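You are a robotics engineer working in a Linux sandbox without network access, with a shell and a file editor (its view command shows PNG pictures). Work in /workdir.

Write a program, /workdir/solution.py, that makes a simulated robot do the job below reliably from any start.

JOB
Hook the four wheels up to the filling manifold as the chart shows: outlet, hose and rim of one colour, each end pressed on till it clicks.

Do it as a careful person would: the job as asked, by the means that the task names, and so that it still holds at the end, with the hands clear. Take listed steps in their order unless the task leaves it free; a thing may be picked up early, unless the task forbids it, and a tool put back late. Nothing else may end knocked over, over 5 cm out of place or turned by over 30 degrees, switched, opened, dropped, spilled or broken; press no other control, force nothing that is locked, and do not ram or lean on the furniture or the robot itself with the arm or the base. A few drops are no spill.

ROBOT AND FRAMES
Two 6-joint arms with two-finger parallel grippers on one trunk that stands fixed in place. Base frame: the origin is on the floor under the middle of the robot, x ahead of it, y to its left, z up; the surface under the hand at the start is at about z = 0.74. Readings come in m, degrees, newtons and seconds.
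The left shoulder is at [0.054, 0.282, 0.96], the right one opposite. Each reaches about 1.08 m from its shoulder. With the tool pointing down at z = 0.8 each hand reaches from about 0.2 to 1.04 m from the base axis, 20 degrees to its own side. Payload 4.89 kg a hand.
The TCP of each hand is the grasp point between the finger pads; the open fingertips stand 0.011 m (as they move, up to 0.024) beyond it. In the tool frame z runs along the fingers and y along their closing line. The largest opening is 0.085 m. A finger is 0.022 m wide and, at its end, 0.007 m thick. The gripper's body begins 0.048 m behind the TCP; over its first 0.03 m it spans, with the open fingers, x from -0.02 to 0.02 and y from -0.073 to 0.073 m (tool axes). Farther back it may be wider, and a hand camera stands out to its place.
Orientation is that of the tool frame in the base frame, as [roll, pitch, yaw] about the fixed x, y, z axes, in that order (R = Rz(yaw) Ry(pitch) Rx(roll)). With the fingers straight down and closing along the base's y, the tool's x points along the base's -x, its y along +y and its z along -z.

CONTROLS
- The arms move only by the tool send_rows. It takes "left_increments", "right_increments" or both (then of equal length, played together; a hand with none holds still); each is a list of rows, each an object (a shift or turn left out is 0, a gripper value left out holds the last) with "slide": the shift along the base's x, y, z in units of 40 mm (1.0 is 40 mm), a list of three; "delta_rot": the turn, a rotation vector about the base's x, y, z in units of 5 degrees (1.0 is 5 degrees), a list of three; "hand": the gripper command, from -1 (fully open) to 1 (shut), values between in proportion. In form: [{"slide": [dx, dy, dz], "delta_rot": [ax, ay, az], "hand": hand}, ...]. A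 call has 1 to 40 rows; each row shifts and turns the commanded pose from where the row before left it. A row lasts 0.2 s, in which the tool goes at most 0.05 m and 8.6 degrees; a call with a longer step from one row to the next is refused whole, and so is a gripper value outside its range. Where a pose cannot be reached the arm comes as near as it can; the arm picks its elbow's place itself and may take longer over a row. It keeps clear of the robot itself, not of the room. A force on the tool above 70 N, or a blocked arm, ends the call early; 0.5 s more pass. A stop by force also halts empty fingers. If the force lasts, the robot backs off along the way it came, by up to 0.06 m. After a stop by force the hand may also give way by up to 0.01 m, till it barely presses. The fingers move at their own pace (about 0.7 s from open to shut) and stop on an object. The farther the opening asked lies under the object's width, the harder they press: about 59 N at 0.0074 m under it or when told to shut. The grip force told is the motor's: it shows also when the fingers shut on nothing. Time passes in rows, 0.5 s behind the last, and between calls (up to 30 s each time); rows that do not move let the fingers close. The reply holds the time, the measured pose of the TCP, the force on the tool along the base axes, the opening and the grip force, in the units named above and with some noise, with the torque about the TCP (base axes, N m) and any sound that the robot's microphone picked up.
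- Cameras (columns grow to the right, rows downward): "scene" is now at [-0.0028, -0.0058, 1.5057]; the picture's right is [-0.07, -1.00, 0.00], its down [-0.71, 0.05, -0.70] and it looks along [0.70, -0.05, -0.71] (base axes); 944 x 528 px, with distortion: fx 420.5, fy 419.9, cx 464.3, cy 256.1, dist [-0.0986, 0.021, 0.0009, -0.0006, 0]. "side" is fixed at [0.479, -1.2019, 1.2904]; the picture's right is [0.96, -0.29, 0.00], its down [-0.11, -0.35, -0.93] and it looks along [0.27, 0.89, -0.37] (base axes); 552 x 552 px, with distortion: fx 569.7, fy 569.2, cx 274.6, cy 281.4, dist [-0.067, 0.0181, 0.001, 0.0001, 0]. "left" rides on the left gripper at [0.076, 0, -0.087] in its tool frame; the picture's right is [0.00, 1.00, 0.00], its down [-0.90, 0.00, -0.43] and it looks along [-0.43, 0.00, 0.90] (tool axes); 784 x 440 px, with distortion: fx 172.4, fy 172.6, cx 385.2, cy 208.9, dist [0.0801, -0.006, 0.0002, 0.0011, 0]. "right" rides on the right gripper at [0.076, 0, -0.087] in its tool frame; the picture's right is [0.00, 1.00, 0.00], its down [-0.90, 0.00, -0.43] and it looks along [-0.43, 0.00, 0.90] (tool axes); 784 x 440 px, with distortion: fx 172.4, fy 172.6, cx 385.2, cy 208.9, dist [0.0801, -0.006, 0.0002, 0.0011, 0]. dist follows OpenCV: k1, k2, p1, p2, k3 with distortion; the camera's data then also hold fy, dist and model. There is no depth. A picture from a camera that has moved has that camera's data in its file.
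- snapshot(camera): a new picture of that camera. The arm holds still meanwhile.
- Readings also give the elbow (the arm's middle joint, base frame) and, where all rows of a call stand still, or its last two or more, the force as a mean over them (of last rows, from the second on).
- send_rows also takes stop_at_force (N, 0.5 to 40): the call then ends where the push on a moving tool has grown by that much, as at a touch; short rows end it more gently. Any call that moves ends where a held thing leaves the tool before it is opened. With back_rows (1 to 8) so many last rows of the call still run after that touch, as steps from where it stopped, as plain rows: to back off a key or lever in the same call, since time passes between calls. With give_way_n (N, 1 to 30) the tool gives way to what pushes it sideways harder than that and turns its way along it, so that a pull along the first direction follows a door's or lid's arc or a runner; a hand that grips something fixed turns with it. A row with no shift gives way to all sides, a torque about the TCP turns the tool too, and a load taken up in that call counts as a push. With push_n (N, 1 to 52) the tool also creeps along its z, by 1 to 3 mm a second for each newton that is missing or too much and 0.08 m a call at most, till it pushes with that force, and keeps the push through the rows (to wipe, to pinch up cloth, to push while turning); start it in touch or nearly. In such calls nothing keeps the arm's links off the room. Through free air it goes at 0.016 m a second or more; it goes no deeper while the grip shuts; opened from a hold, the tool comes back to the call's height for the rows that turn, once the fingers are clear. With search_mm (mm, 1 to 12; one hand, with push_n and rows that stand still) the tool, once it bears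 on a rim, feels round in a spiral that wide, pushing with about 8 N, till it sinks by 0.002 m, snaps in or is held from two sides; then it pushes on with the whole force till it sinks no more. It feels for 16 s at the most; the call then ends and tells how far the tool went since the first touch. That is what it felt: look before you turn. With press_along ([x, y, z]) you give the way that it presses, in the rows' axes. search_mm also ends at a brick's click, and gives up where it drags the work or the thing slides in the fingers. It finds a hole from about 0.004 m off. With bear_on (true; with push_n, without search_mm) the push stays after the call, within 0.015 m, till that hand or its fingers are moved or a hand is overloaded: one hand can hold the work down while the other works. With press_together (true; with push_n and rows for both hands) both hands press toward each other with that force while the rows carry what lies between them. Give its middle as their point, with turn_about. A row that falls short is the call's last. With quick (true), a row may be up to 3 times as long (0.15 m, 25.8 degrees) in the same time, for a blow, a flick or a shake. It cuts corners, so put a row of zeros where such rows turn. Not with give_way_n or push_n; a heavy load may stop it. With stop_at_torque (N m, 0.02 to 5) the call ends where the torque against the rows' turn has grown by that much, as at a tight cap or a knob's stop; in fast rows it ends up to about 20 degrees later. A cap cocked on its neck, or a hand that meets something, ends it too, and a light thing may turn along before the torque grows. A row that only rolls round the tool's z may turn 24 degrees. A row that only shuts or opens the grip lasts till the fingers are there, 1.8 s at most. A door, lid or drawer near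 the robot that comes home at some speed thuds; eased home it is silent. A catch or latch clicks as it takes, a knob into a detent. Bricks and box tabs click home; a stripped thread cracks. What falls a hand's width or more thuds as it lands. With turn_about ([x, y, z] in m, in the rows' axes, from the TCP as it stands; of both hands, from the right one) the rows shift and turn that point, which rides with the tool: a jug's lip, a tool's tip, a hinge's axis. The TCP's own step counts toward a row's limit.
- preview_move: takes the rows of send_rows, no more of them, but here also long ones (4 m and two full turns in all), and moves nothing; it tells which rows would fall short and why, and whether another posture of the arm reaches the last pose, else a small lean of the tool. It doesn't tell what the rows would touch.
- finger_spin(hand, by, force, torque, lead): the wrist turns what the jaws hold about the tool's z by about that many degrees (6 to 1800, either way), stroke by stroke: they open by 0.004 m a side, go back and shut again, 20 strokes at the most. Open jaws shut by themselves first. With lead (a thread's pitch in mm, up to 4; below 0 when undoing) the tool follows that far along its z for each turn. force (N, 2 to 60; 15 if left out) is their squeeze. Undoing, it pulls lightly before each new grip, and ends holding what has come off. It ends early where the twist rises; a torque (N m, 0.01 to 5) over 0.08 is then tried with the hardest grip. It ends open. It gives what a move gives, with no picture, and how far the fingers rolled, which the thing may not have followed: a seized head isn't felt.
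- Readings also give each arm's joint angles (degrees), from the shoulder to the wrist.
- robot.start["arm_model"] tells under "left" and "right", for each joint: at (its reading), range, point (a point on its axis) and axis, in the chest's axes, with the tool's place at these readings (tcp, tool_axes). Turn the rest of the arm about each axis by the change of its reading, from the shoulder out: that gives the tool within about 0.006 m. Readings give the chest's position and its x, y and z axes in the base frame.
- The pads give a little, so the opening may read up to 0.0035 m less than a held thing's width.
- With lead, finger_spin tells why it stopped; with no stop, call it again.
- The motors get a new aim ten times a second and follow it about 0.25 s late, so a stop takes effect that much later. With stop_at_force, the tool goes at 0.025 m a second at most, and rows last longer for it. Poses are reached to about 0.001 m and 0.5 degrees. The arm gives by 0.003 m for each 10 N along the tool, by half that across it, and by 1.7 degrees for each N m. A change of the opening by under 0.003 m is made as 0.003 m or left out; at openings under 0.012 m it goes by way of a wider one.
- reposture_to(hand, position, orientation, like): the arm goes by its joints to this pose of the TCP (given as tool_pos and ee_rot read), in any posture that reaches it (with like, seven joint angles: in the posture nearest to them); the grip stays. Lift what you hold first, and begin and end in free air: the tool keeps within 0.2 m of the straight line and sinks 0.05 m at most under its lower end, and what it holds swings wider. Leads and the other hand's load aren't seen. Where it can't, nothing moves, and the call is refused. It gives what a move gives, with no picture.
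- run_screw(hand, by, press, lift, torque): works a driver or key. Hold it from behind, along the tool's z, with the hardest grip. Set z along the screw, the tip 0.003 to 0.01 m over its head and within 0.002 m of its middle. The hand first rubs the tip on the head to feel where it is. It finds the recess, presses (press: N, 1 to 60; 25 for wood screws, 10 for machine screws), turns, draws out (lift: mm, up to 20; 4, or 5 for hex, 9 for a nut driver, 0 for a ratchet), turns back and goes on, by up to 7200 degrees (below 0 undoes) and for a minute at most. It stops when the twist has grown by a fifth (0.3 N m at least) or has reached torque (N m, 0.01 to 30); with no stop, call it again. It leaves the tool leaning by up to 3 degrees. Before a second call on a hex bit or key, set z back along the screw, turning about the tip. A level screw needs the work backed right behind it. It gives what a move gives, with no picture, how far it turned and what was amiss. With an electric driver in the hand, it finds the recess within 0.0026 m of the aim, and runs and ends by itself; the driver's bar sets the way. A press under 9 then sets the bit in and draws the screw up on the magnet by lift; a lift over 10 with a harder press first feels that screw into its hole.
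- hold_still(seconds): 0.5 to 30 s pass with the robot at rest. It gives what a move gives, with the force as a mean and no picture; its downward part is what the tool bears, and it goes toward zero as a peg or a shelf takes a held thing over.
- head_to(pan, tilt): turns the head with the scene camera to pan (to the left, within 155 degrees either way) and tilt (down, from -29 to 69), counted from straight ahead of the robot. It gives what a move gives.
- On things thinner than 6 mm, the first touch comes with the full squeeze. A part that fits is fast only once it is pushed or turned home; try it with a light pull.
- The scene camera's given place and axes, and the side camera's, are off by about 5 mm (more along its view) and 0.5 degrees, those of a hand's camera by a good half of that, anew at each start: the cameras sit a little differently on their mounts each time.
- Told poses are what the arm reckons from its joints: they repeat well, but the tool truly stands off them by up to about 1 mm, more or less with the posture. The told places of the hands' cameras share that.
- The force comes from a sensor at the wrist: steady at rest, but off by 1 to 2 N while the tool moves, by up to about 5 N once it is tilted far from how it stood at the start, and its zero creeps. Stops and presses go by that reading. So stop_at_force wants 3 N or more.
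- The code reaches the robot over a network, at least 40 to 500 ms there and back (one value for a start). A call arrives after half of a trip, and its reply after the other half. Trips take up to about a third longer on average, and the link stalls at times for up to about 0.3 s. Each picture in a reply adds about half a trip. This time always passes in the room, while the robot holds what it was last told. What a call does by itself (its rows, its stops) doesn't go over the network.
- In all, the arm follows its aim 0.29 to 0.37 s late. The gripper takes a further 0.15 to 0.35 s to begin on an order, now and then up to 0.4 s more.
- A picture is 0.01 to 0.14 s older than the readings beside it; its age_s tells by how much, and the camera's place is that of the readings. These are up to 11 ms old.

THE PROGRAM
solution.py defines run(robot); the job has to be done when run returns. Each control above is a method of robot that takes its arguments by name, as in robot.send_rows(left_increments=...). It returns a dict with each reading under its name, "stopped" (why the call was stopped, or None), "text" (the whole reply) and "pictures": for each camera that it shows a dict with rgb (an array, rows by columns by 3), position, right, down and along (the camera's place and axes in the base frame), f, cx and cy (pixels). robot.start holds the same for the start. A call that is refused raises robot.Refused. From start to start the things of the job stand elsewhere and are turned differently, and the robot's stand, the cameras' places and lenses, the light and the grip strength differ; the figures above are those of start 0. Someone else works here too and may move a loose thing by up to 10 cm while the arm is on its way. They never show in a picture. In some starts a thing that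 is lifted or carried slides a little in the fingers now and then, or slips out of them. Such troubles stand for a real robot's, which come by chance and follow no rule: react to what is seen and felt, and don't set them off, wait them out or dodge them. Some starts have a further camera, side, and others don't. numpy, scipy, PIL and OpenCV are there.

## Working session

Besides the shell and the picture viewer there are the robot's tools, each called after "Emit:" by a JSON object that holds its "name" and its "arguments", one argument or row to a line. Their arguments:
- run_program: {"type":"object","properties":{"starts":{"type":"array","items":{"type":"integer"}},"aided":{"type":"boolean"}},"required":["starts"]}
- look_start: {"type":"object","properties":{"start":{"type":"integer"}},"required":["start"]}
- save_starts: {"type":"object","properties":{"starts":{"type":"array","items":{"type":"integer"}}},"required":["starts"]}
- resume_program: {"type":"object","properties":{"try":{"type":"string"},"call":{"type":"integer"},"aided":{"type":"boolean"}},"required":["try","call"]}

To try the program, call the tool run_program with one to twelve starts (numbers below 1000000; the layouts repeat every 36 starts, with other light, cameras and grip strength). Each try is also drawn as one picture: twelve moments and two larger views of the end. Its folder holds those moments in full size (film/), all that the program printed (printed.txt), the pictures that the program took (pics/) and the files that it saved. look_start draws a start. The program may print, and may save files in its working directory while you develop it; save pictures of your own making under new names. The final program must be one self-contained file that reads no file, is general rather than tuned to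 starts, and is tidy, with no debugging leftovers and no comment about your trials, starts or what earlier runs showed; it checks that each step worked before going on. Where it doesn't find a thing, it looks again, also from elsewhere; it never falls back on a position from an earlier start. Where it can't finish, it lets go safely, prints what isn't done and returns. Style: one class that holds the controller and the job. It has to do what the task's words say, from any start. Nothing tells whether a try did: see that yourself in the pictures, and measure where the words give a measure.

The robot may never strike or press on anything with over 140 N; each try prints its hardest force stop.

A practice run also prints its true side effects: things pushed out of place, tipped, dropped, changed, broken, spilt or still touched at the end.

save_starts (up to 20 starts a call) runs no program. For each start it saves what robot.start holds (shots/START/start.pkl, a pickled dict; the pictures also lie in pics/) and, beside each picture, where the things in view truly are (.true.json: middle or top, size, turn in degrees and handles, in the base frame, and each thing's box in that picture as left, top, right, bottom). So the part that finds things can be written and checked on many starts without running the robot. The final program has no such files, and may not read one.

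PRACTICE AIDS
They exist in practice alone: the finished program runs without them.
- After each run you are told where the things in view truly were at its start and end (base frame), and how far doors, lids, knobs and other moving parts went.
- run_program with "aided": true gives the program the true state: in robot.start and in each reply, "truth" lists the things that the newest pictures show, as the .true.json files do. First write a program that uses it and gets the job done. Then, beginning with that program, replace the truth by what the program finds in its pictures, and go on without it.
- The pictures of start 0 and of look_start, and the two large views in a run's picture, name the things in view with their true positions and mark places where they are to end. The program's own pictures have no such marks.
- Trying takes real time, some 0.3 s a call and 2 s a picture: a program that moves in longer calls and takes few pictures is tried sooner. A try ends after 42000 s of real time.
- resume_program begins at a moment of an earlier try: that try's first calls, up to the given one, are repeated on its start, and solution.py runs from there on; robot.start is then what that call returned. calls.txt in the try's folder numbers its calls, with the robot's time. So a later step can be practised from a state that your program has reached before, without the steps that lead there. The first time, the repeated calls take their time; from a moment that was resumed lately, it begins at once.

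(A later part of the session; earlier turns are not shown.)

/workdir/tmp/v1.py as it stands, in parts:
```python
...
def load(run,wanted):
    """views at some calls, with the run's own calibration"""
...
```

```bash
cd /workdir && cat src/b_vision.py src/c_find.py
```

```text
# ---------------------------------------------------------------- pictures

def lens_of(picture):
    return Record(f=picture["f"], fy=picture.get("fy", picture["f"]), cx=picture["cx"], cy=picture["cy"],
                  dist=np.array(picture.get("dist", np.zeros(5)), float))


def pixels_of(lens, local):
    """Pixels of points given in a camera's own axes; points outside its field land far off."""
    depth = np.maximum(local[..., 2], 1e-4)
    x, y = local[..., 0] / depth, local[..., 1] / depth
    r2 = x * x + y * y
    k1, k2, p1, p2, k3 = lens.dist
    gain = 1 + r2 * (k1 + r2 * (k2 + r2 * k3))
    uv = np.stack([lens.f * (x * gain + 2 * p1 * x * y + p2 * (r2 + 2 * x * x)) + lens.cx,
                   lens.fy * (y * gain + p1 * (r2 + 2 * y * y) + 2 * p2 * x * y) + lens.cy], -1)
    wide = r2 > 8
    uv[wide] = np.stack([x[wide], y[wide]], -1) / np.sqrt(r2[wide])[:, None] * 700 + (lens.cx, lens.cy)
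    return uv


def project(view, points):
    return pixels_of(view.lens, (np.atleast_2d(points) - view.place) @ view.axes.T)


def rays_of(view, uv):
    lens = view.lens
    matrix = np.array([[lens.f, 0, lens.cx], [0, lens.fy, lens.cy], [0, 0, 1]])
    flat = cv2.undistortPointsIter(np.asarray(uv, float).reshape(-1, 1, 2), matrix, lens.dist, None, None,
                                   (3, 30, 1e-8)).reshape(-1, 2)
    return np.column_stack([flat, np.ones(len(flat))]) @ view.axes


def sample(image, uv):
    """The image between its pixels; zero outside."""
    flat = uv.reshape(-1, 2)
    return map_coordinates(image, [flat[:, 1], flat[:, 0]], order=1).reshape(uv.shape[:-1])


def outline_mask(shape, outlines, grow=0):
    """The pixels inside the convex hulls of some sets of image points."""
    mask = np.zeros(shape, np.uint8)
    for uv in outlines:
        cv2.fillConvexPoly(mask, cv2.convexHull(np.round(uv * 8).astype(np.int32)), 1, shift=3)
    return cv2.dilate(mask, np.ones((2 * grow + 1, 2 * grow + 1), np.uint8)).astype(bool)


def paint_maps(rgb, gain):
    """How much of each paint every pixel shows, and its brightness, after balancing the grey and the exposure."""
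    rgb = rgb.astype(np.float32)
    some = rgb[::4, ::4].reshape(-1, 3)
    grey = some[(some.max(1) < 245) & (some.min(1) > 60) & (np.ptp(some, axis=1) < 0.25 * some.max(1))]
    if len(grey) > 100:
        rgb /= np.median(grey / grey.mean(1, keepdims=True), 0)
    red, green, blue = np.moveaxis(gain * rgb, 2, 0)
    value = gain * rgb.max(2)
    u, v = (red - (green + blue) / 2) / (value + 15), 0.866 * (green - blue) / (value + 15)
    maps = {}
    for colour, (hue, slope, chroma) in PAINT.items():
        pure = np.array(cv2.cvtColor(np.float32([[[hue, 1, 1]]]), cv2.COLOR_HSV2RGB)[0, 0], float)
        cos, sin = unit([pure[0] - (pure[1] + pure[2]) / 2, 0.866 * (pure[1] - pure[2])])
        along, off = u * cos + v * sin, v * cos - u * sin
        share = np.clip((along - 0.07) / (0.88 * chroma - 0.07), 0, 1) * np.clip((value - 20) / 45, 0, 1)
        maps[colour] = (share * np.exp(-(off / (0.025 + slope * np.abs(along))) ** 4)).astype(np.float32)
    return maps, value / 255


def camera_mount(pictures):
    """Where a hand camera truly sits (place and axes in the tool frame), from the open gripper's outline.

    The record also holds the camera's lens and the gain that brings its pictures to the usual brightness.
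    """
    lens = lens_of(pictures[0])
    greys = [picture["rgb"].max(2) / 255.0 for picture in pictures]
    gain = float(USUAL_GREY / np.median([grey[:len(grey) // 2] for grey in greys]))
    along = np.linspace(0, 1, 7)[None, :, None]
    half = GRIPPER_EDGES[:, None, 0] * (1 - along) + GRIPPER_EDGES[:, None, 1] * along
    edges = np.concatenate([half, half[:, ::-1] * (1, -1, 1)])

    def mount(x):
        axes = Rotation.from_rotvec(x[:3]).as_matrix() @ CAMERA_AXES
        return Record(place=CAMERA_PLACE + x[3:6], axes=axes, lens=lens, gain=gain)

    run = np.gradient(project(mount(np.zeros(6)), edges), axis=1)
    normal = np.stack([run[..., 1], -run[..., 0]], -1) / np.linalg.norm(run, axis=-1, keepdims=True)
    bright = cv2.GaussianBlur(np.minimum(np.max(greys, 0), 0.45), (0, 0), 2)
    places = 0.0015 * np.array(list(product(range(-9, 10), range(-9, 10), range(-14, 15))))
    outlines = project(mount(np.zeros(6)), edges - places[:, None, None])
    contrast = (sample(bright, outlines + 3 * normal) - sample(bright, outlines - 3 * normal)).mean((1, 2))
    x = np.r_[0, 0, 0, places[contrast.argmax()], 0.5]
    for reach in (8, 5, 3):
        steps = np.arange(-reach, reach + 0.1, 0.25)
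        start = project(mount(x), edges)
        lines = start[..., None, :] + steps[:, None] * normal[..., None, :]
        rise = np.array([gaussian_filter1d(sample(grey, lines), 3, order=1, mode="nearest") for grey in greys])
        weight = np.clip(rise.max(-1) / 0.025 - 0.3, 0, 1)
        peak = np.clip(rise - 0.6 * rise.max(-1, keepdims=True), 0, None) + 1e-12
        peak *= np.abs(steps - steps[rise.argmax(-1)][..., None]) < 2
        found = peak @ steps / peak.sum(-1)

        def misfit(x):
            """The last parameter is how far blur moves all edges outward."""
            off = ((project(mount(x), edges) - start) * normal).sum(-1) + x[6] - found
            return np.r_[(weight * off).ravel() / np.sqrt(len(greys)), x[:3] / 0.001, x[3:6] / 0.02, x[6]]

        x = least_squares(misfit, x, loss="soft_l1", f_scale=reach / 8, x_scale=[0.003] * 6 + [1]).x
    return mount(x)


def tool_rotation(picture):
    return np.array([picture["right"], picture["down"], picture["along"]], float).T @ CAMERA_AXES


def make_view(picture, mount, told_place, opening):
    """A hand camera's picture with its true pose, its paint maps and what the gripper leaves open."""
    rotation = tool_rotation(picture)
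    position = picture["position"] - rotation @ told_place
    view = Record(lens=mount.lens, place=position + rotation @ mount.place, axes=mount.axes @ rotation.T,
                  tool=(position, rotation))
    view.paint, view.value = paint_maps(picture["rgb"], mount.gain)
    blocks = [project(mount, block_points(block, 0.02)) for block in gripper_blocks(opening)[:-2]]
    view.open = (~outline_mask(view.value.shape, blocks, 1)).astype(np.float32)
    view.open[:2] = view.open[-2:] = view.open[:, :2] = view.open[:, -2:] = 0
    return view


def patch_around(view, points, images, weight):
    """The pixels around some points of a view: where they are, what the images show there, their weights."""
    uv = project(view, points)
    size = np.ptp(uv, axis=0).max()
    if size > 400:
        return None
    inside = outline_mask(weight.shape, [uv], int(3 + 0.08 * size)) & (weight > 0)
    stride = 1 + int(np.sqrt(inside.sum() / 2500))
    rows, columns = np.nonzero(inside[::stride, ::stride])
    rows, columns = rows * stride, columns * stride
    if len(rows) < 40:
        return None
    shown = np.column_stack([image[rows, columns] for image in images])
    return Record(view=view, uv=np.column_stack([columns, rows]).astype(np.float32), weight=weight[rows, columns],
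                  shown=shown, ground=np.zeros_like(shown), blur=1.6 + 0.7 * stride)


def paint_over(patch, solids):
    """What a patch would show of convex solids, each (points, values), the farthest drawn first."""
    drawn = patch.ground
    for points, values in sorted(solids, key=lambda solid: -np.linalg.norm(solid[0].mean(0) - patch.view.place)):
        hull = cv2.convexHull(project(patch.view, points).astype(np.float32))[:, 0].astype(float)
        run = np.roll(hull, -1, 0) - hull
        normal = np.column_stack([run[:, 1], -run[:, 0]]) / (np.linalg.norm(run, axis=1)[:, None] + 1e-9)
        outside = (normal @ patch.uv.T - (normal * hull).sum(1)[:, None]).max(0)
        cover = np.clip(0.5 - outside / patch.blur, 0, 1)[:, None]
        drawn = drawn + cover * (np.asarray(values) - drawn)
    return drawn


def misfit_of(solids, patches):
    """The share, 0 to 1, of what is drawn or shown in which solids and patches differ, in all but the worst patches."""
    shares = []
    for patch in patches:
        drawn = paint_over(patch, solids)
        wrong = (np.clip(np.abs(drawn - patch.shown) - 0.2, 0, 0.6) / 0.6).max(1) @ patch.weight
        total = (np.maximum(drawn, patch.shown) - patch.ground).max(1) @ patch.weight
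        shares.append((wrong + 5) / (total + 5))
    return np.mean(sorted(shares)[:len(shares) - len(shares) // 3])


def fit_solids(solids_at, patches, spread, rounds=12):
    """Fits solids to patches. Gives the parameters (zero at first, likely within spread) and the misfit."""
    spread = np.asarray(spread, float)

    def residuals(x):
        solids = solids_at(x)
        parts = [((paint_over(patch, solids) - patch.shown) * patch.weight[:, None]).ravel() for patch in patches]
        return np.concatenate(parts + [0.5 * x / spread])

    x, steps = np.zeros(len(spread)), np.where(spread < 0.01, 0.0002, 0.01)
    for _ in range(rounds):
        now = residuals(x)
        slopes = np.column_stack([residuals(x + step) - now for step in np.diag(steps)])
        trust = 1 / np.sqrt(1 + (now / 0.4) ** 2)
        trust[-len(x):] = 1
        move = np.linalg.solve(slopes.T @ (slopes * trust[:, None]), -slopes.T @ (now * trust))
        x = x + steps * move / max(1, np.abs(move).max() / 15)
        if np.abs(move).max() < 0.3:
            break
    return x, misfit_of(solids_at(x), patches)


# ---------------------------------------------------------------- finding the work

def seen_at(views, images, points):
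    """The mean of one image for each view at some points, over the views that show them."""
    total, count = 0, 0.2
    for view, image in zip(views, images):
        uv = project(view, points)
        weight = sample(view.open, uv)
        total, count = total + weight * sample(image, uv), count + weight
    return total / count


def table_grid(z, step):
    return np.stack(np.meshgrid(np.arange(0.45, 1.25, step), np.arange(-0.8, 0.8, step), [z], indexing="ij"), -1)[:, :, 0]


def ring_mean(image, step, inner, outer):
    span = np.arange(-int(outer / step), int(outer / step) + 1) * step
    distance = np.hypot(*np.meshgrid(span, span))
    ring = ((distance >= inner) & (distance <= outer)).astype(float)
    return cv2.filter2D(image, -1, ring / ring.sum())


def darkness(view, colour):
    return np.clip((0.42 - view.value) / 0.2, 0, 1) * (1 - view.paint[colour])


def find_wheel(views, colour):
    """The middle of the rim of this colour: a painted disc inside a dark tyre."""
    step = 0.003
    grid = table_grid(RIM_TOP, step)
    paint = seen_at(views, [view.paint[colour] for view in views], grid)
    dark = seen_at(views, [darkness(view, colour) for view in views], grid)
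    score = ring_mean(paint, step, 0.04, RIM_RADIUS) * ring_mean(dark, step, RIM_RADIUS + 0.001, 0.075)
    if score.max() < 0.16:
        return None
    best = grid[np.unravel_index(score.argmax(), score.shape)]
    weight = np.clip(score - 0.9 * score.max(), 0, None) * (np.linalg.norm(grid - best, axis=-1) < 0.02)
    return np.tensordot(weight, grid, 2) / weight.sum()


def rim_mask(view, wheel, radius, grow=0):
    return outline_mask(view.value.shape, [project(view, cone(wheel, UP, 0, 0, radius))], grow)


def find_valve(views, colour, wheel):
    """The top of a wheel's valve, from its black stem against the rim."""
    dark = [darkness(view, colour) for view in views]
    inside = [view.open * rim_mask(view, wheel, RIM_RADIUS - 0.004) for view in views]
    places = np.array([wheel + radius * level(angle) for angle in range(0, 360, 3)
                       for radius in VALVE_OFFSET + np.array([-0.003, 0, 0.003])])
    stems = places[:, None] + np.linspace(-0.015, 0.022, 8)[:, None] * UP
    score = seen_at(views, [image * mask for image, mask in zip(dark, inside)], stems).mean(1)
    start = at_height(places[score.argmax()], VALVE_TOP)

    def solids(x):
        top = start + (x[0], x[1], 0)
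        return [(cone(top, DOWN, 0.011, STEM_LENGTH, 0.005, 0.0062), [1])]

    patches = [patch_around(view, solids((0, 0))[0][0], [image], mask) for view, image, mask in zip(views, dark, inside)]
    patches = [patch for patch in patches if patch]
    if len(patches) < 2:
        return None
    x, misfit = fit_solids(solids, patches, [0.004, 0.004])
    return start + (x[0], x[1], 0) if misfit < 0.88 else None


def outlet_solids(top):
    """An outlet's brass mouth and nut and its painted sleeve, with their values as (paint, brass)."""
    return [(cone(top, DOWN, 0, 0.002, 0.0085), (0, 1)), (cone(top, DOWN, 0.002, 0.016, 0.012), (1, 0)),
            (cone(top, DOWN, 0.016, 0.028, 0.0095), (0, 1))]


def find_manifold(views, wheels):
    """The middle and the direction of the row of outlets, and the top of the outlet of each colour."""
    step = 0.003
    grid = table_grid(OUTLET_TOP - 0.008, step)
    maps = []
    for colour in PAINT:
        paint = seen_at(views, [view.paint[colour] for view in views], grid)
        paint[np.linalg.norm(grid - wheels[colour], axis=-1) < TYRE_RADIUS] = 0
        maps.append(ring_mean(paint, step, 0.008, 0.013) - ring_mean(paint, step, 0.02, 0.028))
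    slots = (np.arange(4) - 1.5) * OUTLET_PITCH
    best = Record(score=0.8)
    for yaw in range(0, 180, 2):
        moved = [[np.roll(image, -np.round(slot * level(yaw)[:2] / step).astype(int), (0, 1)) for image in maps]
                 for slot in slots]
        cell = np.unravel_index(np.sum([np.max(slot, 0) for slot in moved], 0).argmax(), maps[0].shape)
        for order in permutations(range(4)):
            score = sum(moved[slot][colour][cell] for colour, slot in enumerate(order))
            if score > best.score:
                best = Record(score=score, middle=at_height(grid[cell], OUTLET_TOP), yaw=yaw, slots=slots[list(order)])
    if best.score <= 0.8:
        return None

    def tops(x):
        return best.middle + (x[0], x[1], 0) + best.slots[:, None] * level(best.yaw + np.degrees(x[2]))

    def solids(x):
        channel = dict(zip(PAINT, np.eye(4)))
        return [(points, paint * channel[colour] + brass * channel["yellow"])
                for colour, top in zip(PAINT, tops(x)) for points, (paint, brass) in outlet_solids(top)]

    patches = [patch_around(view, np.vstack([points for points, _ in outlet_solids(top)]), view.paint.values(), view.open)
               for view in views for top in tops(np.zeros(3))]
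    x, _ = fit_solids(solids, [patch for patch in patches if patch], [0.004, 0.004, 0.06])
    along = level(best.yaw + np.degrees(x[2]))
    return Record(middle=tops(x).mean(0), along=along, front=np.cross(UP, along), outlets=dict(zip(PAINT, tops(x))))
```

```bash
cd /workdir && cat src/c_find2.py; cat tmp/dev_tail.py tmp/dev_job.py; cat tmp/lg.sh; cat tmp/f1.py
```

```text
def clearance(scene, points):
    """How far points lie outside the wheels, the valves, the manifold and the hose ends that are on."""
    def outside(sideways, top):
        above = points[..., 2] - top
        return np.hypot(np.maximum(sideways, 0), np.maximum(above, 0)) + np.minimum(np.maximum(sideways, above), 0)

    def post(place, radius, top):
        return outside(np.hypot(points[..., 0] - place[0], points[..., 1] - place[1]) - radius, top)

    manifold = scene.manifold
    along = np.abs((points - manifold.middle) @ manifold.along)
    before = (points - manifold.middle) @ manifold.front
    gaps = [outside(np.maximum(along - 0.102, np.abs(before) - 0.018), TABLE + 0.04),
            outside(np.maximum(along - 0.117, np.abs(before) - 0.026), TABLE + 0.007),
            outside(np.maximum(along - 0.008, np.abs(before + 0.033) - 0.033), TABLE + 0.032)]
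    for colour in PAINT:
        gaps += [post(scene.wheels[colour], TYRE_RADIUS, TYRE_TOP), post(scene.sockets[colour, "chuck"], 0.0065, VALVE_TOP),
                 post(scene.sockets[colour, "plug"], 0.012, OUTLET_TOP)]
    for colour, kind in scene.on:
        gaps.append(post(scene.sockets[colour, kind], 0.0105, FITTING[kind].seated + 0.035))
    return np.min(gaps, 0)


def other_end(kind):
    return "chuck" if kind == "plug" else "plug"


def seated_middle(scene, colour, kind):
    return at_height(scene.sockets[colour, kind], FITTING[kind].seated)


def hose_pixels(view, scene, colour):
    """Where a view can show a hose of this colour: not where fixed things have the same colour."""
    fixed = [cone(scene.wheels[colour], UP, 0, 0, RIM_RADIUS + 0.003)]
    fixed += [cone(top, DOWN, 0, 0.03, 0.013) for (paint, kind), top in scene.sockets.items()
              if kind == "plug" and colour in (paint, "yellow")]
    if colour == "yellow":
        fixed.append(cone(at_height(scene.manifold.middle, TABLE + 0.022), scene.manifold.front, -0.016, -0.036, 0.011))
    return view.open * ~outline_mask(view.value.shape, [project(view, points) for points in fixed], 1)


def brass_of_others(scene):
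    """The brass collars of the chucks found so far, which pass for yellow paint."""
    return ([fit.middle + 0.017 * fit.axis for fit in scene.ends.values() if fit.kind == "chuck"]
            + [scene.sockets[end] for end in scene.on if end[0] != "yellow" and end[1] == "chuck"])


def trace_hose(views, scene, colour):
    """Points where the views agree on this colour, and how thick the painted thing is at each."""
    masks = [hose_pixels(view, scene, colour) for view in views]
    paints = [view.paint[colour] * mask for view, mask in zip(views, masks)]
    radii = [cv2.distanceTransform((paint > 0.5).astype(np.uint8), cv2.DIST_L2, 5) for paint in paints]
    near = [cv2.GaussianBlur(paint, (0, 0), 1.0) for paint in paints]
    heights = TABLE + np.arange(0.004, 0.27, 0.002)
    points, thickness = [np.zeros((0, 3))], [np.zeros(0)]
    for view, radius in zip(views, radii):
        ridge = (radius > 0) & (radius >= cv2.dilate(radius, np.ones((3, 3), np.uint8)) - 0.5)
        rows, columns = np.nonzero(ridge)
        _, some = np.unique(rows // 3 * 1000 + columns // 3, return_index=True)
        if not len(some):
            continue
        rays = rays_of(view, np.column_stack([columns[some], rows[some]]))
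        rays = rays[rays[:, 2] < -0.35 * np.linalg.norm(rays, axis=1)]
        line = view.place + rays[:, None] * ((heights - view.place[2]) / rays[:, 2:])[..., None]
        shown = seen = width = 0
        for other, mask, paint, size in zip(views, masks, near, radii):
            uv = project(other, line)
            depth = (line - other.place) @ other.axes[2]
            stretch = 1 + other.lens.dist[0] * np.minimum(((line - other.place) ** 2).sum(-1) / depth ** 2 - 1, 4)
            hit = np.minimum(sample(paint, uv) / 0.8, 1)
            shown, seen = shown + hit, seen + sample(mask, uv)
            width = width + hit * (sample(size, uv) - 0.5) * depth / other.lens.f / stretch
        width = width / (shown + 1e-6)
        score = shown / (seen + 1) - 0.3 * (heights - TABLE) + 10 * np.minimum(width, 0.008)
        score[:, :4] += 0.08
        offset = line - scene.manifold.middle
        score[(np.abs(offset @ scene.manifold.front + 0.04) > 0.35) | (np.abs(offset @ scene.manifold.along) > 0.65)] = 0
        score[clearance(scene, line) < -0.025] = 0
        best = np.arange(len(line)), score.argmax(1)
        sure = (score[best] > 0.6) & (shown[best] > 1.7)
        points.append(line[best][sure])
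        thickness.append(2 * width[best][sure])
    points, thickness = np.vstack(points), np.concatenate(thickness)
    dense = cKDTree(points).query_ball_point(points, 0.008, return_length=True) >= 4
    for place in brass_of_others(scene) if colour == "yellow" else ():
        dense &= np.linalg.norm(points - place, axis=1) > 0.012
    seats = [top for socket, top in scene.sockets.items() if socket in scene.on and socket[0] == colour]
    borne = np.any([points[:, 2] < TABLE + 0.13] + [np.linalg.norm(points - top, axis=1) < 0.26 for top in seats], 0)
    return points[dense & borne], thickness[dense & borne]


def thinned(points):
    """One point for each small cell, without those that stand alone or in small specks."""
    if not len(points):
        return points
    points = points[np.unique(np.round(points / 0.005), axis=0, return_index=True)[1]]
    gaps = np.linalg.norm(points[:, None] - points, axis=-1)
    count, groups = connected_components(gaps < 0.015, directed=False)
    sizes = np.array([gaps[groups == group][:, groups == group].max() for group in range(count)])
    return points[(np.bincount(groups)[groups] >= 6) & (sizes[groups] > 0.024)]


def fitting_solids(colour, kind, middle, axis):
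    """A hose end's parts, with their values as (its paint, brass)."""
    yellow = int(colour == "yellow")
    values = {"paint": (1, yellow), "brass": (0.7 * yellow, 0.7), "steel": (0, 0)}
    return [(cone(middle, axis, start, end, radius), values[material]) for start, end, radius, material in FITTING[kind].parts]


def fitting_patches(views, scene, colour, middle, axis=None):
    """The pixels around a hose end in each view, without those in which other things may hide it."""
    outline = middle + 0.03 * DIRECTIONS[::7] if axis is None else cone(middle, axis, -0.026, 0.028, 0.013)
    patches = []
    for view in views:
        patch = patch_around(view, outline, [view.paint[colour], view.paint["yellow"]], hose_pixels(view, scene, colour))
        if patch:
            rays = rays_of(view, patch.uv)
            rays /= np.linalg.norm(rays, axis=1)[:, None]
            ranges = np.linalg.norm(middle - view.place) - np.arange(0.015, 0.1, 0.008)
            patch.weight = patch.weight * (clearance(scene, view.place + rays[:, None] * ranges[:, None]).min(1) > -0.001)
            if colour != "yellow":
                patch.ground[:, 1] = patch.shown[:, 1]
            if patch.weight.mean() > 0.3:
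                patches.append(patch)
    return patches


def rest_height(kind, axis):
    """How high the middle of a hose end lies when the end touches the table."""
    return TABLE + max(radius * np.hypot(*axis[:2]) - along * axis[2]
                       for *ends, radius, _ in FITTING[kind].parts[2:] for along in ends)


def fit_fitting(patches, colour, kind, middle, axis, spread=(0.006, 0.006, 0.006, 0.5, 0.5), toward=None, resting=False):
    """The pose of a hose end near a guess, free or resting on the table.

    The spread is along it, up (or toward a given side), sideways, and for its turns up and sideways.
    """
    up, sideways = across(axis) if toward is None else frame(axis, toward).T[:2]

    def pose(x):
        place, way = middle + x[:3] @ [axis, up, sideways], unit(axis + x[3:] @ [up, sideways])
        return at_height(place, rest_height(kind, way)) if resting else place, way

    x, misfit = fit_solids(lambda x: fitting_solids(colour, kind, *pose(x)), patches, spread)
    return Record(colour=colour, kind=kind, middle=pose(x)[0], axis=pose(x)[1], misfit=misfit)


def rested(patches, fit):
    """A hose end is taken to rest on the table, and to lie flat, where that fits about as well."""
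    gap = fit.middle[2] - rest_height(fit.kind, fit.axis)
    if 0.002 < abs(gap) < 0.01:
        resting = fit_fitting(patches, fit.colour, fit.kind, fit.middle, fit.axis, resting=True)
        fit = resting if gap < 0 or resting.misfit < fit.misfit + 0.03 else fit
    if gap < 0.01 and abs(fit.axis[2]) < 0.35:
        flat = fit_fitting(patches, fit.colour, fit.kind, fit.middle, unit(fit.axis * (1, 1, 0)),
                           (0.004, 1e-6, 0.004, 1e-5, 0.3), resting=True)
        if flat.misfit < fit.misfit + (0.1 if fit.axis[2] > 0 else 0.02) or abs(fit.axis[2]) < 0.07:
            return flat
    return fit


def best_fit(fits):
    return min(fits, key=lambda fit: fit.misfit)


def settled(patches, fit):
    """A hose end fitted anew after each view is allowed its own small error of aim."""
    solids = fitting_solids(fit.colour, fit.kind, fit.middle, fit.axis)
    for patch in patches:
        sight = fit.middle - patch.view.place
        aside = np.array(across(unit(sight)))
        x, _ = fit_solids(lambda x: [(points + x @ aside, values) for points, values in solids], [patch], [0.001, 0.001], 3)
        x = x / max(1, np.linalg.norm(x) / (0.006 * np.linalg.norm(sight)))
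        patch.uv = patch.uv + project(patch.view, fit.middle) - project(patch.view, fit.middle + x @ aside)
    return fit_fitting(patches, fit.colour, fit.kind, fit.middle, fit.axis)


def likely_axes(views, scene, colour, middle):
    """Some directions in which a hose end about a place may point, from where paint shows behind it."""
    tails = middle + DIRECTIONS[:, None] * np.array([-0.05, -0.04, -0.033, -0.028, -0.008, 0.008, 0.03])[:, None]
    paint = seen_at(views, [view.paint[colour] * hose_pixels(view, scene, colour) for view in views], tails)
    score = paint @ [0.4, 0.6, 0.8, 0.6, 0.5, 0.5, -0.5]
    score[middle[2] - 0.02 * np.abs(DIRECTIONS[:, 2]) < TABLE - 0.002] -= 1
    axes = []
    while len(axes) < 8:
        axes.append(DIRECTIONS[score.argmax()])
        score[DIRECTIONS @ axes[-1] > 0.9] = -9
    return axes


def fittings_near(views, scene, colour, middle, kinds):
    """The hose ends of some kinds that fit well about a place, whichever way they point."""
    views = sorted(views, key=lambda view: np.linalg.norm(view.place - middle))
    first, *axes = likely_axes(views, scene, colour, middle)
    around, fits = fitting_patches(views, scene, colour, middle)[:4], []
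    for kind in kinds if len(around) > 1 else ():
        axes.sort(key=lambda axis: misfit_of(fitting_solids(colour, kind, middle, axis), around))
        rough = best_fit(fit_fitting(around, colour, kind, middle, axis) for axis in [first] + axes[:2])
        if (colour, kind) == ("yellow", "chuck"):
            rough = best_fit([rough, fit_fitting(around, colour, kind, rough.middle - 0.008 * rough.axis, rough.axis)])
        patches = fitting_patches(views, scene, colour, rough.middle, rough.axis)[:7]
        patches.sort(key=lambda patch: misfit_of(fitting_solids(colour, kind, rough.middle, rough.axis), [patch]))
        if len(patches) > 1 and rough.misfit < GOOD_FIT + 0.2:
            clear = patches[:len(patches) - len(patches) // 4]
            fit = rested(clear, settled(clear, fit_fitting(clear, colour, kind, rough.middle, rough.axis)))
            fit.misfit = misfit_of(fitting_solids(colour, kind, fit.middle, fit.axis), patches)
            fits.append(fit)
    return [fit for fit in fits if fit.misfit < GOOD_FIT]


def find_fittings(views, scene, colour, points, thickness):
    """The loose ends of a hose, from the thick places among its points, the low ones first."""
    thick = (thickness > 0.0095) & (thickness < 0.026) & (clearance(scene, points) > -0.02)
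    for socket, top in scene.sockets.items():
        thick &= np.linalg.norm(points - top - 0.015 * UP * (socket in scene.on), axis=1) > 0.02
    points = points[thick]
    weights = (thickness[thick] - 0.0085) ** 2 * np.where(points[:, 2] < TABLE + 0.035, 1, 0.05)
    kinds, fits, best = [kind for kind in FITTING if (colour, kind) not in scene.on], [], []
    for _ in range(8):
        if len(points) < 2 or sum(fit.misfit < GOOD_FIT - 0.1 for fit in best) == len(kinds):
            break
        near = np.linalg.norm(points[:, None] - points, axis=-1) < 0.012
        group = near[(near @ weights).argmax()]
        middle = np.average(points[group], 0, weights[group])
        rest = np.linalg.norm(points - middle, axis=1) > 0.024
        points, weights = points[rest], weights[rest]
        fits += fittings_near(views, scene, colour, middle, kinds)
        pairs = [pair for pair in permutations(fits, 2)
                 if pair[0].kind != pair[1].kind and np.linalg.norm(pair[0].middle - pair[1].middle) > 0.018]
        best = min([[fit] for fit in fits] + pairs, default=[],
                   key=lambda choice: sum(fit.misfit - GOOD_FIT for fit in choice))
    return best


def refit(view, scene, fit):
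    """A hose end fitted anew in one close view, which leaves its depth and slope; None if it is gone or the other end."""
    toward = view.place - fit.middle if abs(fit.axis[2]) > 0.4 else None
    for _ in range(2):
        patches = fitting_patches([view], scene, fit.colour, fit.middle, fit.axis)
        if not patches:
            return None
        fit = fit_fitting(patches, fit.colour, fit.kind, fit.middle, fit.axis, (0.003, 0.0001, 0.003, 0.003, 0.1), toward)
    other = fitting_solids(fit.colour, other_end(fit.kind), fit.middle, fit.axis)
    return fit if fit.misfit < min(GOOD_FIT + 0.1, misfit_of(other, patches) + 0.03) else None


def held_pose(view, fit, held):
    """Where a hose end has slid to between the fingers, in the tool frame; as it was taken if something hides it.

    Only a strip down its middle counts, since its flanks lie in the shade of the pads.
    """
    position, rotation = view.tool
    middle, axis = position + rotation @ held.middle, rotation @ held.axis

    def solids(slide):
        return fitting_solids(fit.colour, fit.kind, middle + slide * axis, axis)

    in_shade = [np.minimum(3.5 * view.paint[colour], 1) for colour in (fit.colour, "yellow")]
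    strip = cone(middle, axis, -0.036, 0.026, 0.003)
    patch = patch_around(view, strip, in_shade, view.open * outline_mask(view.value.shape, [project(view, strip)]))
    if not patch:
        return held
    if fit.colour != "yellow":
        patch.ground[:, 1] = patch.shown[:, 1]
    rough = min(np.linspace(-0.012, 0.012, 13), key=lambda slide: misfit_of(solids(slide), [patch]))
    x, misfit = fit_solids(lambda x: solids(rough + x[0]), [patch], [0.003])
    return Record(middle=held.middle + (rough + x[0]) * held.axis, axis=held.axis) if misfit < 0.6 else held


def is_bare(views, scene, colour, kind):
    """Whether the views show a socket without the coloured grip that would stand on it."""
    points, balance = seated_middle(scene, colour, kind) + np.array([[0], [0.005]]) * UP, 0
    for view in views:
        uv = project(view, points)
        paint = {name: np.minimum(2 * sample(image, uv), 1) for name, image in view.paint.items()}
        bare = np.maximum(1 - sum(paint.values()), 0)
        balance += np.mean(sample(hose_pixels(view, scene, colour), uv) * (bare - paint[colour]))
    return balance > 0.75


import pickle as _pk, time as _tm
class _Proxy:
    def __init__(s, robot):
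        s._r = robot; s.start = robot.start; s.Refused = robot.Refused
        s.truth = {}; s._f = open('calls.pkl', 'wb'); s._n = 0; s._save('start', {}, robot.start)
    def _save(s, name, kw, r):
        q = dict(r)
        if q.get('pictures'): q['pictures'] = {k: {a: b for a, b in p.items() if a != 'rgb'} for k, p in q['pictures'].items()}
        _pk.dump((name, kw, q), s._f); s._f.flush()
    def __getattr__(s, name):
        def call(**kw):
            s._n += 1
            try:
                r = getattr(s._r, name)(**kw)
            except s.Refused as e:
                LOG('   #%d REFUSED' % s._n, name, e); s._save(name, kw, {'refused': str(e)}); raise
            s._save(name, kw, r)
            if 'truth' in r and name == 'snapshot': s.truth.update({t['name']: t for t in r['truth']})
            if name == 'snapshot': LOG('   #%d snap' % s._n, kw['camera'])
            else:
                known = ('time_s', 'left_', 'right_', 'chest', 'head', 'left joints', 'right joints', 'stopped')
                extra = [l[:110] for l in r['text'].split('\n') if l and not l.startswith(known)]
                for h in ('left', 'right'):
                    if h + '_increments' in kw:
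                        LOG('   #%d' % s._n, h[0], 't%.0f' % r['time_s'], len(kw[h + '_increments']), {k: v for k, v in kw.items() if 'incr' not in k} or '', r[h + '_tool_pos'], 'F', r[h + '_force'], 'w', r[h + '_gripper_width'], (r['stopped'] or '')[:60], extra or '')
            return r
        return call
_logf = None
def LOG(*a):
    if _logf: print(*a, file=_logf, flush=True)
_run = run
def run(robot):
    global _logf
    np.set_printoptions(precision=4, suppress=True, linewidth=200)
    _logf = open('log.txt', 'w'); t0 = _tm.time()
    try:
        _run(_Proxy(robot))
    finally:
        LOG('real', _tm.time() - t0, 'cpu', _tm.process_time())


def _brief(p):
    if not p: return None
    if not hasattr(p,'grasp'): return '%s %s %s RESEAT cost %.1f az %.0f'%(p.hand,p.fit.colour,p.fit.kind,p.cost,p.seating.azimuth)
    s='%s %s %s cost %.1f | grasp c%.1f slant %d open %.3f az %.0f at %s'%(p.hand,p.fit.colour,p.fit.kind,p.cost,p.grasp.cost,p.grasp.slant,getattr(p.grasp,'opening',0),facing(p.grasp.pose),p.fit.middle.round(2))
    if p.seating: return s+' | seat az %.0f c%.1f | hang %s land %s'%(p.seating.azimuth,p.seating.cost,len(p.lift)>1,p.landing[:2].round(2))
    return s+' beyond %.2f | hang %s to %s az %.0f'%(p.fit.beyond,len(p.lift)>1,p.goal[0].round(2),facing(p.goal))
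def _fit(f): return f and '%s %s m%.2f'%(f.middle.round(4),f.axis.round(2),getattr(f,'misfit',0))
def _truth(job,colour,kind):
    t=getattr(job.robot,'truth',{}).get(colour+(' hose plug' if kind=='plug' else ' valve chuck'))
    return t and (t['centre'],t['tilt'])
def _centre(f,kind): return f.middle+f.axis*(0.0065 if kind=='plug' else 0.001)
def _wrap(name,after):
    f=getattr(WheelHookUp,name)
    def g(self,*a,**k):
        if name not in('next_plan','find_hoses'): LOG(' >',name)
        r=f(self,*a,**k); after(self,r,*a); return r
    setattr(WheelHookUp,name,g)
def _wrapf(name,after):
    f=globals()[name]
    def g(*a,**k):
        t=_tm.process_time(); r=f(*a,**k); after(r,_tm.process_time()-t,*a); return r
    globals()[name]=g
def _side(job):
    if FILM: job.robot.snapshot(camera='side' if 'side' in job.robot.start['pictures'] else 'scene')
def _surveyed(job,r):
    LOG('SURVEY',r,'on',' '.join(c[0]+k[0] for c,k in sorted(job.scene.on)),{' '.join(k) if isinstance(k,tuple) else k:v for k,v in job.setbacks.items() if v})
    for (c,k),f in job.scene.ends.items(): LOG('    end',c,k,_fit(f),'centre',_centre(f,k).round(3),_truth(job,c,k))
    job._n=getattr(job,'_n',0)+1; _pk.dump(job.scene,open('scene%02d.pkl'%job._n,'wb')); _side(job)
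def _lined(job,r,plan,held):
    LOG('LINED',_fit(held),'->',_fit(r),'socket',job.scene.sockets[plan.fit.colour,plan.fit.kind])
    if r:
        p,R=job.pose(plan.hand); LOG('    centre',(p+R@_centre(r,plan.fit.kind)).round(4),_truth(job,plan.fit.colour,plan.fit.kind))
    _side(job)
FILM=False
_wrap('survey',_surveyed)
_wrapf('press_plan',lambda r,t,s,f,*a:LOG('    plan %.1fs'%t,f.colour,f.kind,_brief(r)))
_wrapf('shift_plan',lambda r,t,s,c,*a:LOG('    plan %.1fs'%t,c,'shift',_brief(r)))
_wrap('reseat',lambda j,r,*a:LOG('RESEATED',r))
_wrap('find_hoses',lambda j,r,*a:r or LOG('INCOMPLETE',len(a[0]),[c+' '+k for c in PAINT for k in FITTING if (c,k) not in j.scene.on and (c,k) not in j.scene.ends]))
_wrap('next_plan',lambda j,r:LOG('STEP',j._n if hasattr(j,'_n') else 0,_brief(r)))
_wrap('take',lambda j,r,p:(LOG('TAKE',_fit(r),j.width(p.hand)),_side(j)))
_wrap('carry',lambda j,r,*a:(LOG('CARRY',r),_side(j)))
_wrap('line_up',_lined)
_wrap('press_on',lambda j,r,*a:(LOG('PRESS',r,[e for e,s in j.pressed.items() if not s.snapped] or ''),_side(j)))
_wrap('leave',lambda j,r,*a:_side(j))
_wrap('withdraw',lambda j,r,*a:None)
_wrap('retrace',lambda j,r,*a:LOG('RETRACED'))
_wrap('give_back',lambda j,r,*a:LOG('GAVE BACK'))
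_wrap('lay_anew',lambda j,r,*a:LOG('LAID'))
_wrap('put_on',lambda j,r,*a:LOG('DONE' if r else 'FAILED'))
_wrapf('refit',lambda r,t,v,s,f:LOG('NEAR',_fit(r),r and (1000*(r.middle-f.middle)).round(1)))
#!/bin/sh
for r in "$@"; do echo "== $r"; grep -v '^   #' runs/$r/log.txt | grep -v '^    end\|^ >\|^    plan\|^NEAR [[]\|^TAKE [[]\|^CARRY True\|^LINED.*-> [[]\|^    centre\|^PRESS True *$\|^DONE' | cut -c1-210; done
import re,sys,glob,numpy as np
rows=[];ends=[]
for run in sys.argv[1:]:
    sec='';last=None;start=None;step=''
    for l in open(run+'/log.txt'):
        if l.startswith('STEP'): step=' '.join(l.split()[1:5])
        if l.startswith(' > '): sec=l.split()[1]; start=last
        m=re.match(r"   #(\d+) ([lr]) t(\d+) (\d+) (\{.*?\})? *\[([^\]]*)\] F \[([^\]]*)\] w (\S+) (.*)",l)
        if m:
            F=np.array(m.group(7).split(','),float); last=F
            if sec in('carry','line_up','take','withdraw','leave','retrace','give_back') and start is not None:
                d=np.linalg.norm(F-start); stop=m.group(9).split("[")[0].strip()
                if sec=='carry' and not stop: ends.append((d,np.linalg.norm(F)))
                if (stop and 'left the tool' not in stop) or d>4.5: print(run[5:],step,sec,'#'+m.group(1),m.group(5) or '',m.group(6),'F',F,'d %.1f'%d,stop[:50])
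E=np.array(ends); print(len(E),np.percentile(E,[50,90,99,100],axis=0).round(1))
```

```bash
cd /workdir && cat > tmp/fm.py <<'EOF'
import pickle,sys,re,numpy as np
from scipy.spatial.transform import Rotation
np.set_printoptions(precision=2,suppress=True,linewidth=200)
def calls(run):
    out=[]
    with open(run+'/calls.pkl','rb') as f:
        while True:
            try: out.append(pickle.load(f))
            except EOFError: return out
for run in sys.argv[1:]:
    C=calls(run)
    for h in('left','right'):
        X=[];Y=[];T=[];Rs=[]
        for n,kw,r in C:
            if n=='send_rows' and h+'_increments' in kw and r[h+'_gripper_width']>0.0235 and r[h+'_tool_pos'][2]>0.79 and not r['stopped']:
                R=Rotation.from_euler('xyz',r[h+'_ee_rot'],degrees=True).as_matrix()
                Rs.append(R);Y.append(r[h+'_force']);T.append(r['time_s'])
        Rs=np.array(Rs);Y=np.array(Y);T=np.array(T)
        R0=Rotation.from_euler('xyz',C[0][2][h+'_ee_rot'],degrees=True).as_matrix()
        def fit(A):
            A=A.reshape(len(Y)*3,-1);y=Y.ravel();w=np.ones(len(y))
            for _ in range(10):
                x=np.linalg.lstsq(A*w[:,None],y*w,rcond=None)[0];e=y-A@x;w=1/np.sqrt(1+(e/0.3)**2)
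            return x,np.percentile(np.linalg.norm(e.reshape(-1,3),axis=1),[50,90])
        a=fit((Rs[:,:,2]-R0[:,2])[...,None])
        b=fit(Rs-R0)
        c=fit(np.concatenate([(Rs[:,:,2]-R0[:,2])[...,None],Rs],2))
        # general: F_tool = M (g_tool - g0_tool)
        g=Rs[:,2,:]-R0[2]
        d=fit(np.concatenate([np.einsum('nij,nk->nijk',Rs,g).reshape(len(Y),3,9),Rs],2))
        print(run[-11:],h[0],len(Y),'raw',np.percentile(np.linalg.norm(Y,axis=1),[50,90,100]),'| k',*a,'| b',*b,'| kb',*c,'| M',d[1])
        if h=='left' and run.endswith(('50','49')): print(d[0][:9].reshape(3,3),d[0][9:])
EOF
python3 tmp/fm.py runs/026_start*
```

```text
26_start110 l 97 raw [1.28 2.03 4.22] | k [2.02] [1.26 1.79] | b [-0.57  0.31  1.51] [1.17 1.89] | kb [ 1.97 -0.   -0.12 -1.02] [0.75 1.43] | M [0.7  1.29]
26_start110 r 107 raw [0.96 2.72 5.1 ] | k [0.24] [0.96 2.78] | b [0.32 0.12 0.65] [0.91 2.73] | kb [ 0.11 -0.18 -0.28 -0.11] [0.83 2.82] | M [0.66 1.41]
26_start111 l 120 raw [0.8  1.57 2.28] | k [-0.92] [0.67 1.17] | b [ 0.22 -0.26 -0.79] [0.66 1.14] | kb [-1.13  0.02 -0.09  0.41] [0.62 1.01] | M [0.56 0.97]
26_start111 r 75 raw [0.93 1.56 2.69] | k [-1.14] [0.83 1.48] | b [-0.5   0.73 -1.42] [0.81 1.54] | kb [-1.18 -0.    0.1   0.09] [0.82 1.45] | M [0.72 1.21]
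026_start40 l 101 raw [1.05 2.49 3.78] | k [1.91] [0.92 2.01] | b [0.68 0.11 1.95] [0.93 1.91] | kb [ 2.15  0.14 -0.29 -0.08] [0.87 2.13] | M [0.72 2.04]
026_start40 r 77 raw [0.92 1.69 2.51] | k [1.71] [0.84 1.36] | b [-0.17  0.34  1.8 ] [0.83 1.29] | kb [ 2.19  0.26 -0.08 -0.12] [0.81 1.33] | M [0.77 1.31]
026_start44 l 87 raw [1.08 3.17 4.71] | k [-0.28] [1.07 3.19] | b [-0.08  0.37 -0.56] [1.07 3.26] | kb [-0.24 -0.21 -0.51 -0.36] [0.74 3.2 ] | M [0.68 2.27]
026_start44 r 70 raw [1.03 2.65 3.8 ] | k [1.84] [0.89 2.43] | b [0.03 1.99 1.57] [0.95 2.3 ] | kb [ 1.65 -0.13  0.53 -0.15] [0.8  2.54] | M [0.53 1.17]
026_start46 l 93 raw [0.86 1.6  2.32] | k [0.15] [0.86 1.64] | b [ 0.18 -0.01  0.19] [0.82 1.59] | kb [-0.71 -0.3  -0.2   0.61] [0.6 1.2] | M [0.5  1.06]
026_start46 r 80 raw [0.78 2.72 3.82] | k [0.47] [0.76 2.71] | b [ 0.58  2.07 -0.31] [0.73 1.46] | kb [ 0.07 -0.14 -0.39  0.01] [0.6  2.85] | M [0.61 1.73]
026_start47 l 93 raw [1.18 2.08 3.46] | k [-0.1] [1.17 2.07] | b [-1.23  0.4  -1.2 ] [1.03 2.05] | kb [ 0.45  0.16 -0.64 -0.37] [1.05 1.75] | M [0.7  1.83]
026_start47 r 63 raw [0.95 2.72 4.54] | k [0.4] [1.02 2.73] | b [-1.4   1.12  0.59] [1.2  1.83] | kb [ 0.76  0.34 -0.1   0.04] [0.89 2.97] | M [0.89 1.6 ]
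026_start49 l 136 raw [1.2  2.8  4.39] | k [-2.74] [1.22 2.04] | b [ 0.66 -0.53 -1.67] [1.11 1.96] | kb [-2.71 -0.84  0.07  0.19] [0.86 2.11] | M [0.59 1.22]
[[-2.16 -3.71  1.43]
 [ 1.23 -2.66 -2.69]
 [-1.26  0.31 -3.37]] [-0.85  0.31  0.12]
026_start49 r 104 raw [0.77 2.69 4.37] | k [1.93] [0.57 3.33] | b [-0.29  0.09  1.99] [0.58 3.49] | kb [ 2.7   0.28 -0.02 -0.06] [0.52 3.56] | M [0.53 1.01]
026_start50 l 157 raw [1.14 2.   2.81] | k [-2.08] [0.98 2.26] | b [-0.36  0.07 -1.97] [0.97 2.19] | kb [-1.58  0.43 -0.15 -0.1 ] [0.86 2.09] | M [0.6  1.29]
[[-1.29  1.36 -1.35]
 [-1.86 -0.32  0.33]
 [ 0.67  0.15 -3.42]] [ 0.49 -0.43  0.04]
026_start50 r 116 raw [1.18 2.21 3.65] | k [-1.31] [1.27 2.2 ] | b [-2.23  1.33 -0.86] [1.06 1.98] | kb [ 0.6   0.49 -0.46 -0.7 ] [0.71 1.57] | M [0.71 1.3 ]
026_start52 l 96 raw [1.61 2.82 4.65] | k [-0.75] [1.65 3.04] | b [-0.7   0.28 -0.59] [1.52 2.97] | kb [ 0.67  0.14  0.16 -1.36] [0.98 1.9 ] | M [0.7  1.98]
026_start52 r 62 raw [0.82 1.64 2.6 ] | k [-0.27] [0.8  1.72] | b [-0.03  0.01 -0.28] [0.8  1.69] | kb [ 0.23  0.34 -0.13 -0.11] [0.75 1.62] | M [0.7  1.19]
026_start53 l 97 raw [1.04 2.15 3.26] | k [-1.07] [0.95 2.18] | b [-0.97 -0.55 -0.81] [0.81 2.06] | kb [-0.5   0.12 -0.24 -0.39] [0.69 2.2 ] | M [0.5  2.28]
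026_start53 r 79 raw [0.71 1.99 2.28] | k [1.83] [0.82 1.48] | b [-1.45 -0.66 -0.86] [0.54 1.12] | kb [ 1.99  0.12  0.07 -0.13] [0.88 1.39] | M [0.48 0.97]
026_start55 l 123 raw [1.02 2.27 3.81] | k [0.49] [1.   2.08] | b [ 0.93 -0.23  1.3 ] [1.01 1.76] | kb [ 0.32 -0.48  0.14 -0.  ] [0.95 1.97] | M [0.84 1.83]
026_start55 r 84 raw [0.75 1.33 3.03] | k [0.71] [0.72 1.23] | b [ 0.34 -0.28  0.76] [0.7  1.16] | kb [ 0.46 -0.16  0.32  0.16] [0.62 1.21] | M [0.56 1.02]
026_start67 l 152 raw [2.03 7.52 8.55] | k [0.7] [2.05 7.7 ] | b [ 1.11 -2.23  0.53] [1.74 6.35] | kb [-1.   -0.52  0.83  0.68] [2.06 6.86] | M [0.61 4.36]
026_start67 r 123 raw [1.75 2.91 5.28] | k [0.45] [1.67 2.86] | b [-0.18  0.44  1.09] [1.58 3.04] | kb [ 0.01 -0.41 -0.91 -0.6 ] [1.29 2.77] | M [0.84 1.64]
```

```bash
cd /workdir && cat tmp/sv.py; cat tmp/h1.py; python3 tmp/f1.py runs/026* | tail -4; tmp/lg.sh 026_start50 | sed 's/SURVEY True on/S/; s/{.*//' | head -40
```

```text
import sys; sys.path.insert(0,'tmp')
from dev import *
class Run:
    def __init__(s,run,G):
        s.G=G; s.C=C=calls(run,images=False); s.surveys=[]; cur=[]; last=None; s.width={}; s.name=run
        for i,(n,kw,r) in enumerate(C):
            if n=='send_rows':
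                if 'refused' not in r: last=r
                if not ('left_increments' in kw and 'right_increments' in kw):
                    if len(cur)>=8: s.surveys.append(cur[:8])
                    cur=[]
            elif n=='snapshot' and kw['camera'] in ('left','right') and last:
                s.width[i]=last[kw['camera']+'_gripper_width']
                if s.width[i]>0.084: cur.append(i)
        if len(cur)>=8: s.surveys.append(cur[:8])
        first=[s.pic(i) for i in s.surveys[0]]; st=C[0][2]; s.M={}
        for h in ('left','right'):
            p=st['pictures'][h]; s.M[h]=G['camera_mount']([q for c,q in first if c==h]),(p['position']-st[h+'_tool_pos'])@G['tool_rotation'](p)
    def pic(s,i):
        (cam,p),=s.C[i][2]['pictures'].items(); p=dict(p); p['rgb']=cv2.imread(p['file'])[:,:,::-1].copy(); return cam,p
    def view(s,i):
        h,p=s.pic(i); v=s.G['make_view'](p,*s.M[h],s.width[i]); v.rgb=p['rgb']; v.call=i; v.hand=h; v.truth={t['name']:t for t in s.C[i][2].get('truth',[])}; return v
    def views(s,k): return [s.view(i) for i in s.surveys[k]]
import sys; sys.path.insert(0,'tmp')
from sv import *
import re
src=source().replace("    return Record(middle=held.middle + (rough","    NOTE['m']=misfit; NOTE['s']=rough+x[0]\n    return Record(middle=held.middle + (rough")
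NOTE={}; exec(src); G=globals()
out=[]
for run in sys.argv[1:]:
    R=Run(run,G); snap=None; first=True
    for l in open(run+'/log.txt'):
        if l.startswith('STEP') and 'None' not in l: hand,colour,kind=l.split()[2:5]; first=True
        m=re.match(r'   #(\d+) snap',l)
        if m: snap=int(m.group(1))
        if l.startswith('LINED') and first:
            first=False
            a=re.findall(r'\[([^\]]*)\]',l); held=Record(middle=np.array(a[0].split(),float),axis=unit(np.array(a[1].split(),float)))
            if R.width[snap]>0.03: continue
            v=R.view(snap); out.append((run[-8:],snap,colour,kind,held,v))
            held_pose(v,Record(colour=colour,kind=kind),held)
            print(run[-8:],snap,colour,kind,'gain %.2f misfit %.2f slide %.1f'%(R.M[hand][0].gain,NOTE['m'],1000*NOTE['s']),'None' if '-> None' in l else '',flush=True)
pickle.dump([(a,b,c,d,e,Record(**{k:(x if k not in('paint',) else {n:y.astype(np.float16) for n,y in x.items() if n in (c,'yellow')}) for k,x in vars(v).items() if k!='truth'})) for a,b,c,d,e,v in out if a[-2:] in ('75','74','96','62','38')],open('tmp/held.pkl','wb'))
331 [[ 2.1  1.2]
 [ 4.4  2.6]
 [ 8.2  4.4]
 [10.   8.2]]
== 026_start50
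S  
STEP 1 left yellow plug cost 3.6 | grasp c0.1 slant 45 open 0.036 az -87 at [0.75 0.5  0.75] | seat az 70 c0.0 | hang True land [0.76 0.33]
S yp 
STEP 2 left yellow hose cost 4.4 | grasp c0.7 slant 90 open 0.036 az -17 at [0.87 0.28 0.8 ] beyond 0.12 | hang False to [0.78 0.25 0.84] az -60
LAID
S yp 
STEP 3 left yellow chuck cost 2.0 | grasp c1.3 slant 55 open 0.036 az -14 at [0.77 0.31 0.75] | seat az -80 c0.0 | hang False land [0.85 0.12]
S yc yp 
STEP 4 left red chuck cost 3.6 | grasp c0.1 slant 45 open 0.036 az 89 at [ 0.68 -0.04  0.75] | seat az -100 c0.0 | hang True land [ 0.75 -0.  ]
S rc yc yp 
STEP 5 left red hose cost 3.1 | grasp c0.7 slant 90 open 0.036 az 55 at [0.74 0.05 0.74] beyond 0.06 | hang False to [0.75 0.04 0.78] az 72
LAID
S rc yc yp 
STEP 6 left red plug cost 2.9 | grasp c0.6 slant 55 open 0.036 az 60 at [ 0.74 -0.    0.75] | seat az 0 c0.6 | hang False land [0.86 0.36]
PRESS True [('red', 'plug')]
S rc rp yc yp 
STEP 7 right red plug RESEAT cost 0.4 az 90
RESEATED True
S rc rp yc yp 
STEP 8 right green chuck cost 1.0 | grasp c0.6 slant 55 open 0.036 az -12 at [ 0.76 -0.1   0.75] | seat az 100 c0.0 | hang False land [0.77 0.19]
S gc rc rp yc yp 
STEP 9 left green hose cost 5.3 | grasp c2.6 slant 65 open 0.027 az -70 at [0.8  0.11 0.75] beyond 0.09 | hang False to [0.76 0.11 0.77] az -72
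LAID
S gc rc rp yc yp 
STEP 10 left green plug cost 0.7 | grasp c0.1 slant 45 open 0.036 az -74 at [0.74 0.19 0.75] | seat az -30 c0.0 | hang False land [ 0.86 -0.18]
S gc gp rc rp yc yp 
STEP 11 left blue hose cost 2.5 | grasp c0.7 slant 90 open 0.036 az -86 at [ 0.79 -0.05  0.74] beyond 0.06 | hang False to [0.76 0.58 0.78] az -90
LAID
INCOMPLETE 8 ['blue plug', 'blue chuck']
INCOMPLETE 14 ['blue plug', 'blue chuck']
S gc gp rc rp yc yp 
STEP 12 None
INCOMPLETE 8 ['yellow chuck', 'blue plug', 'blue chuck']
INCOMPLETE 14 ['blue plug', 'blue chuck']
S gc gp rc rp yc yp 
STEP 13 None
INCOMPLETE 8 ['blue plug', 'blue chuck']
INCOMPLETE 14 ['blue plug', 'blue chuck']
S gc gp rc rp yc yp 
```

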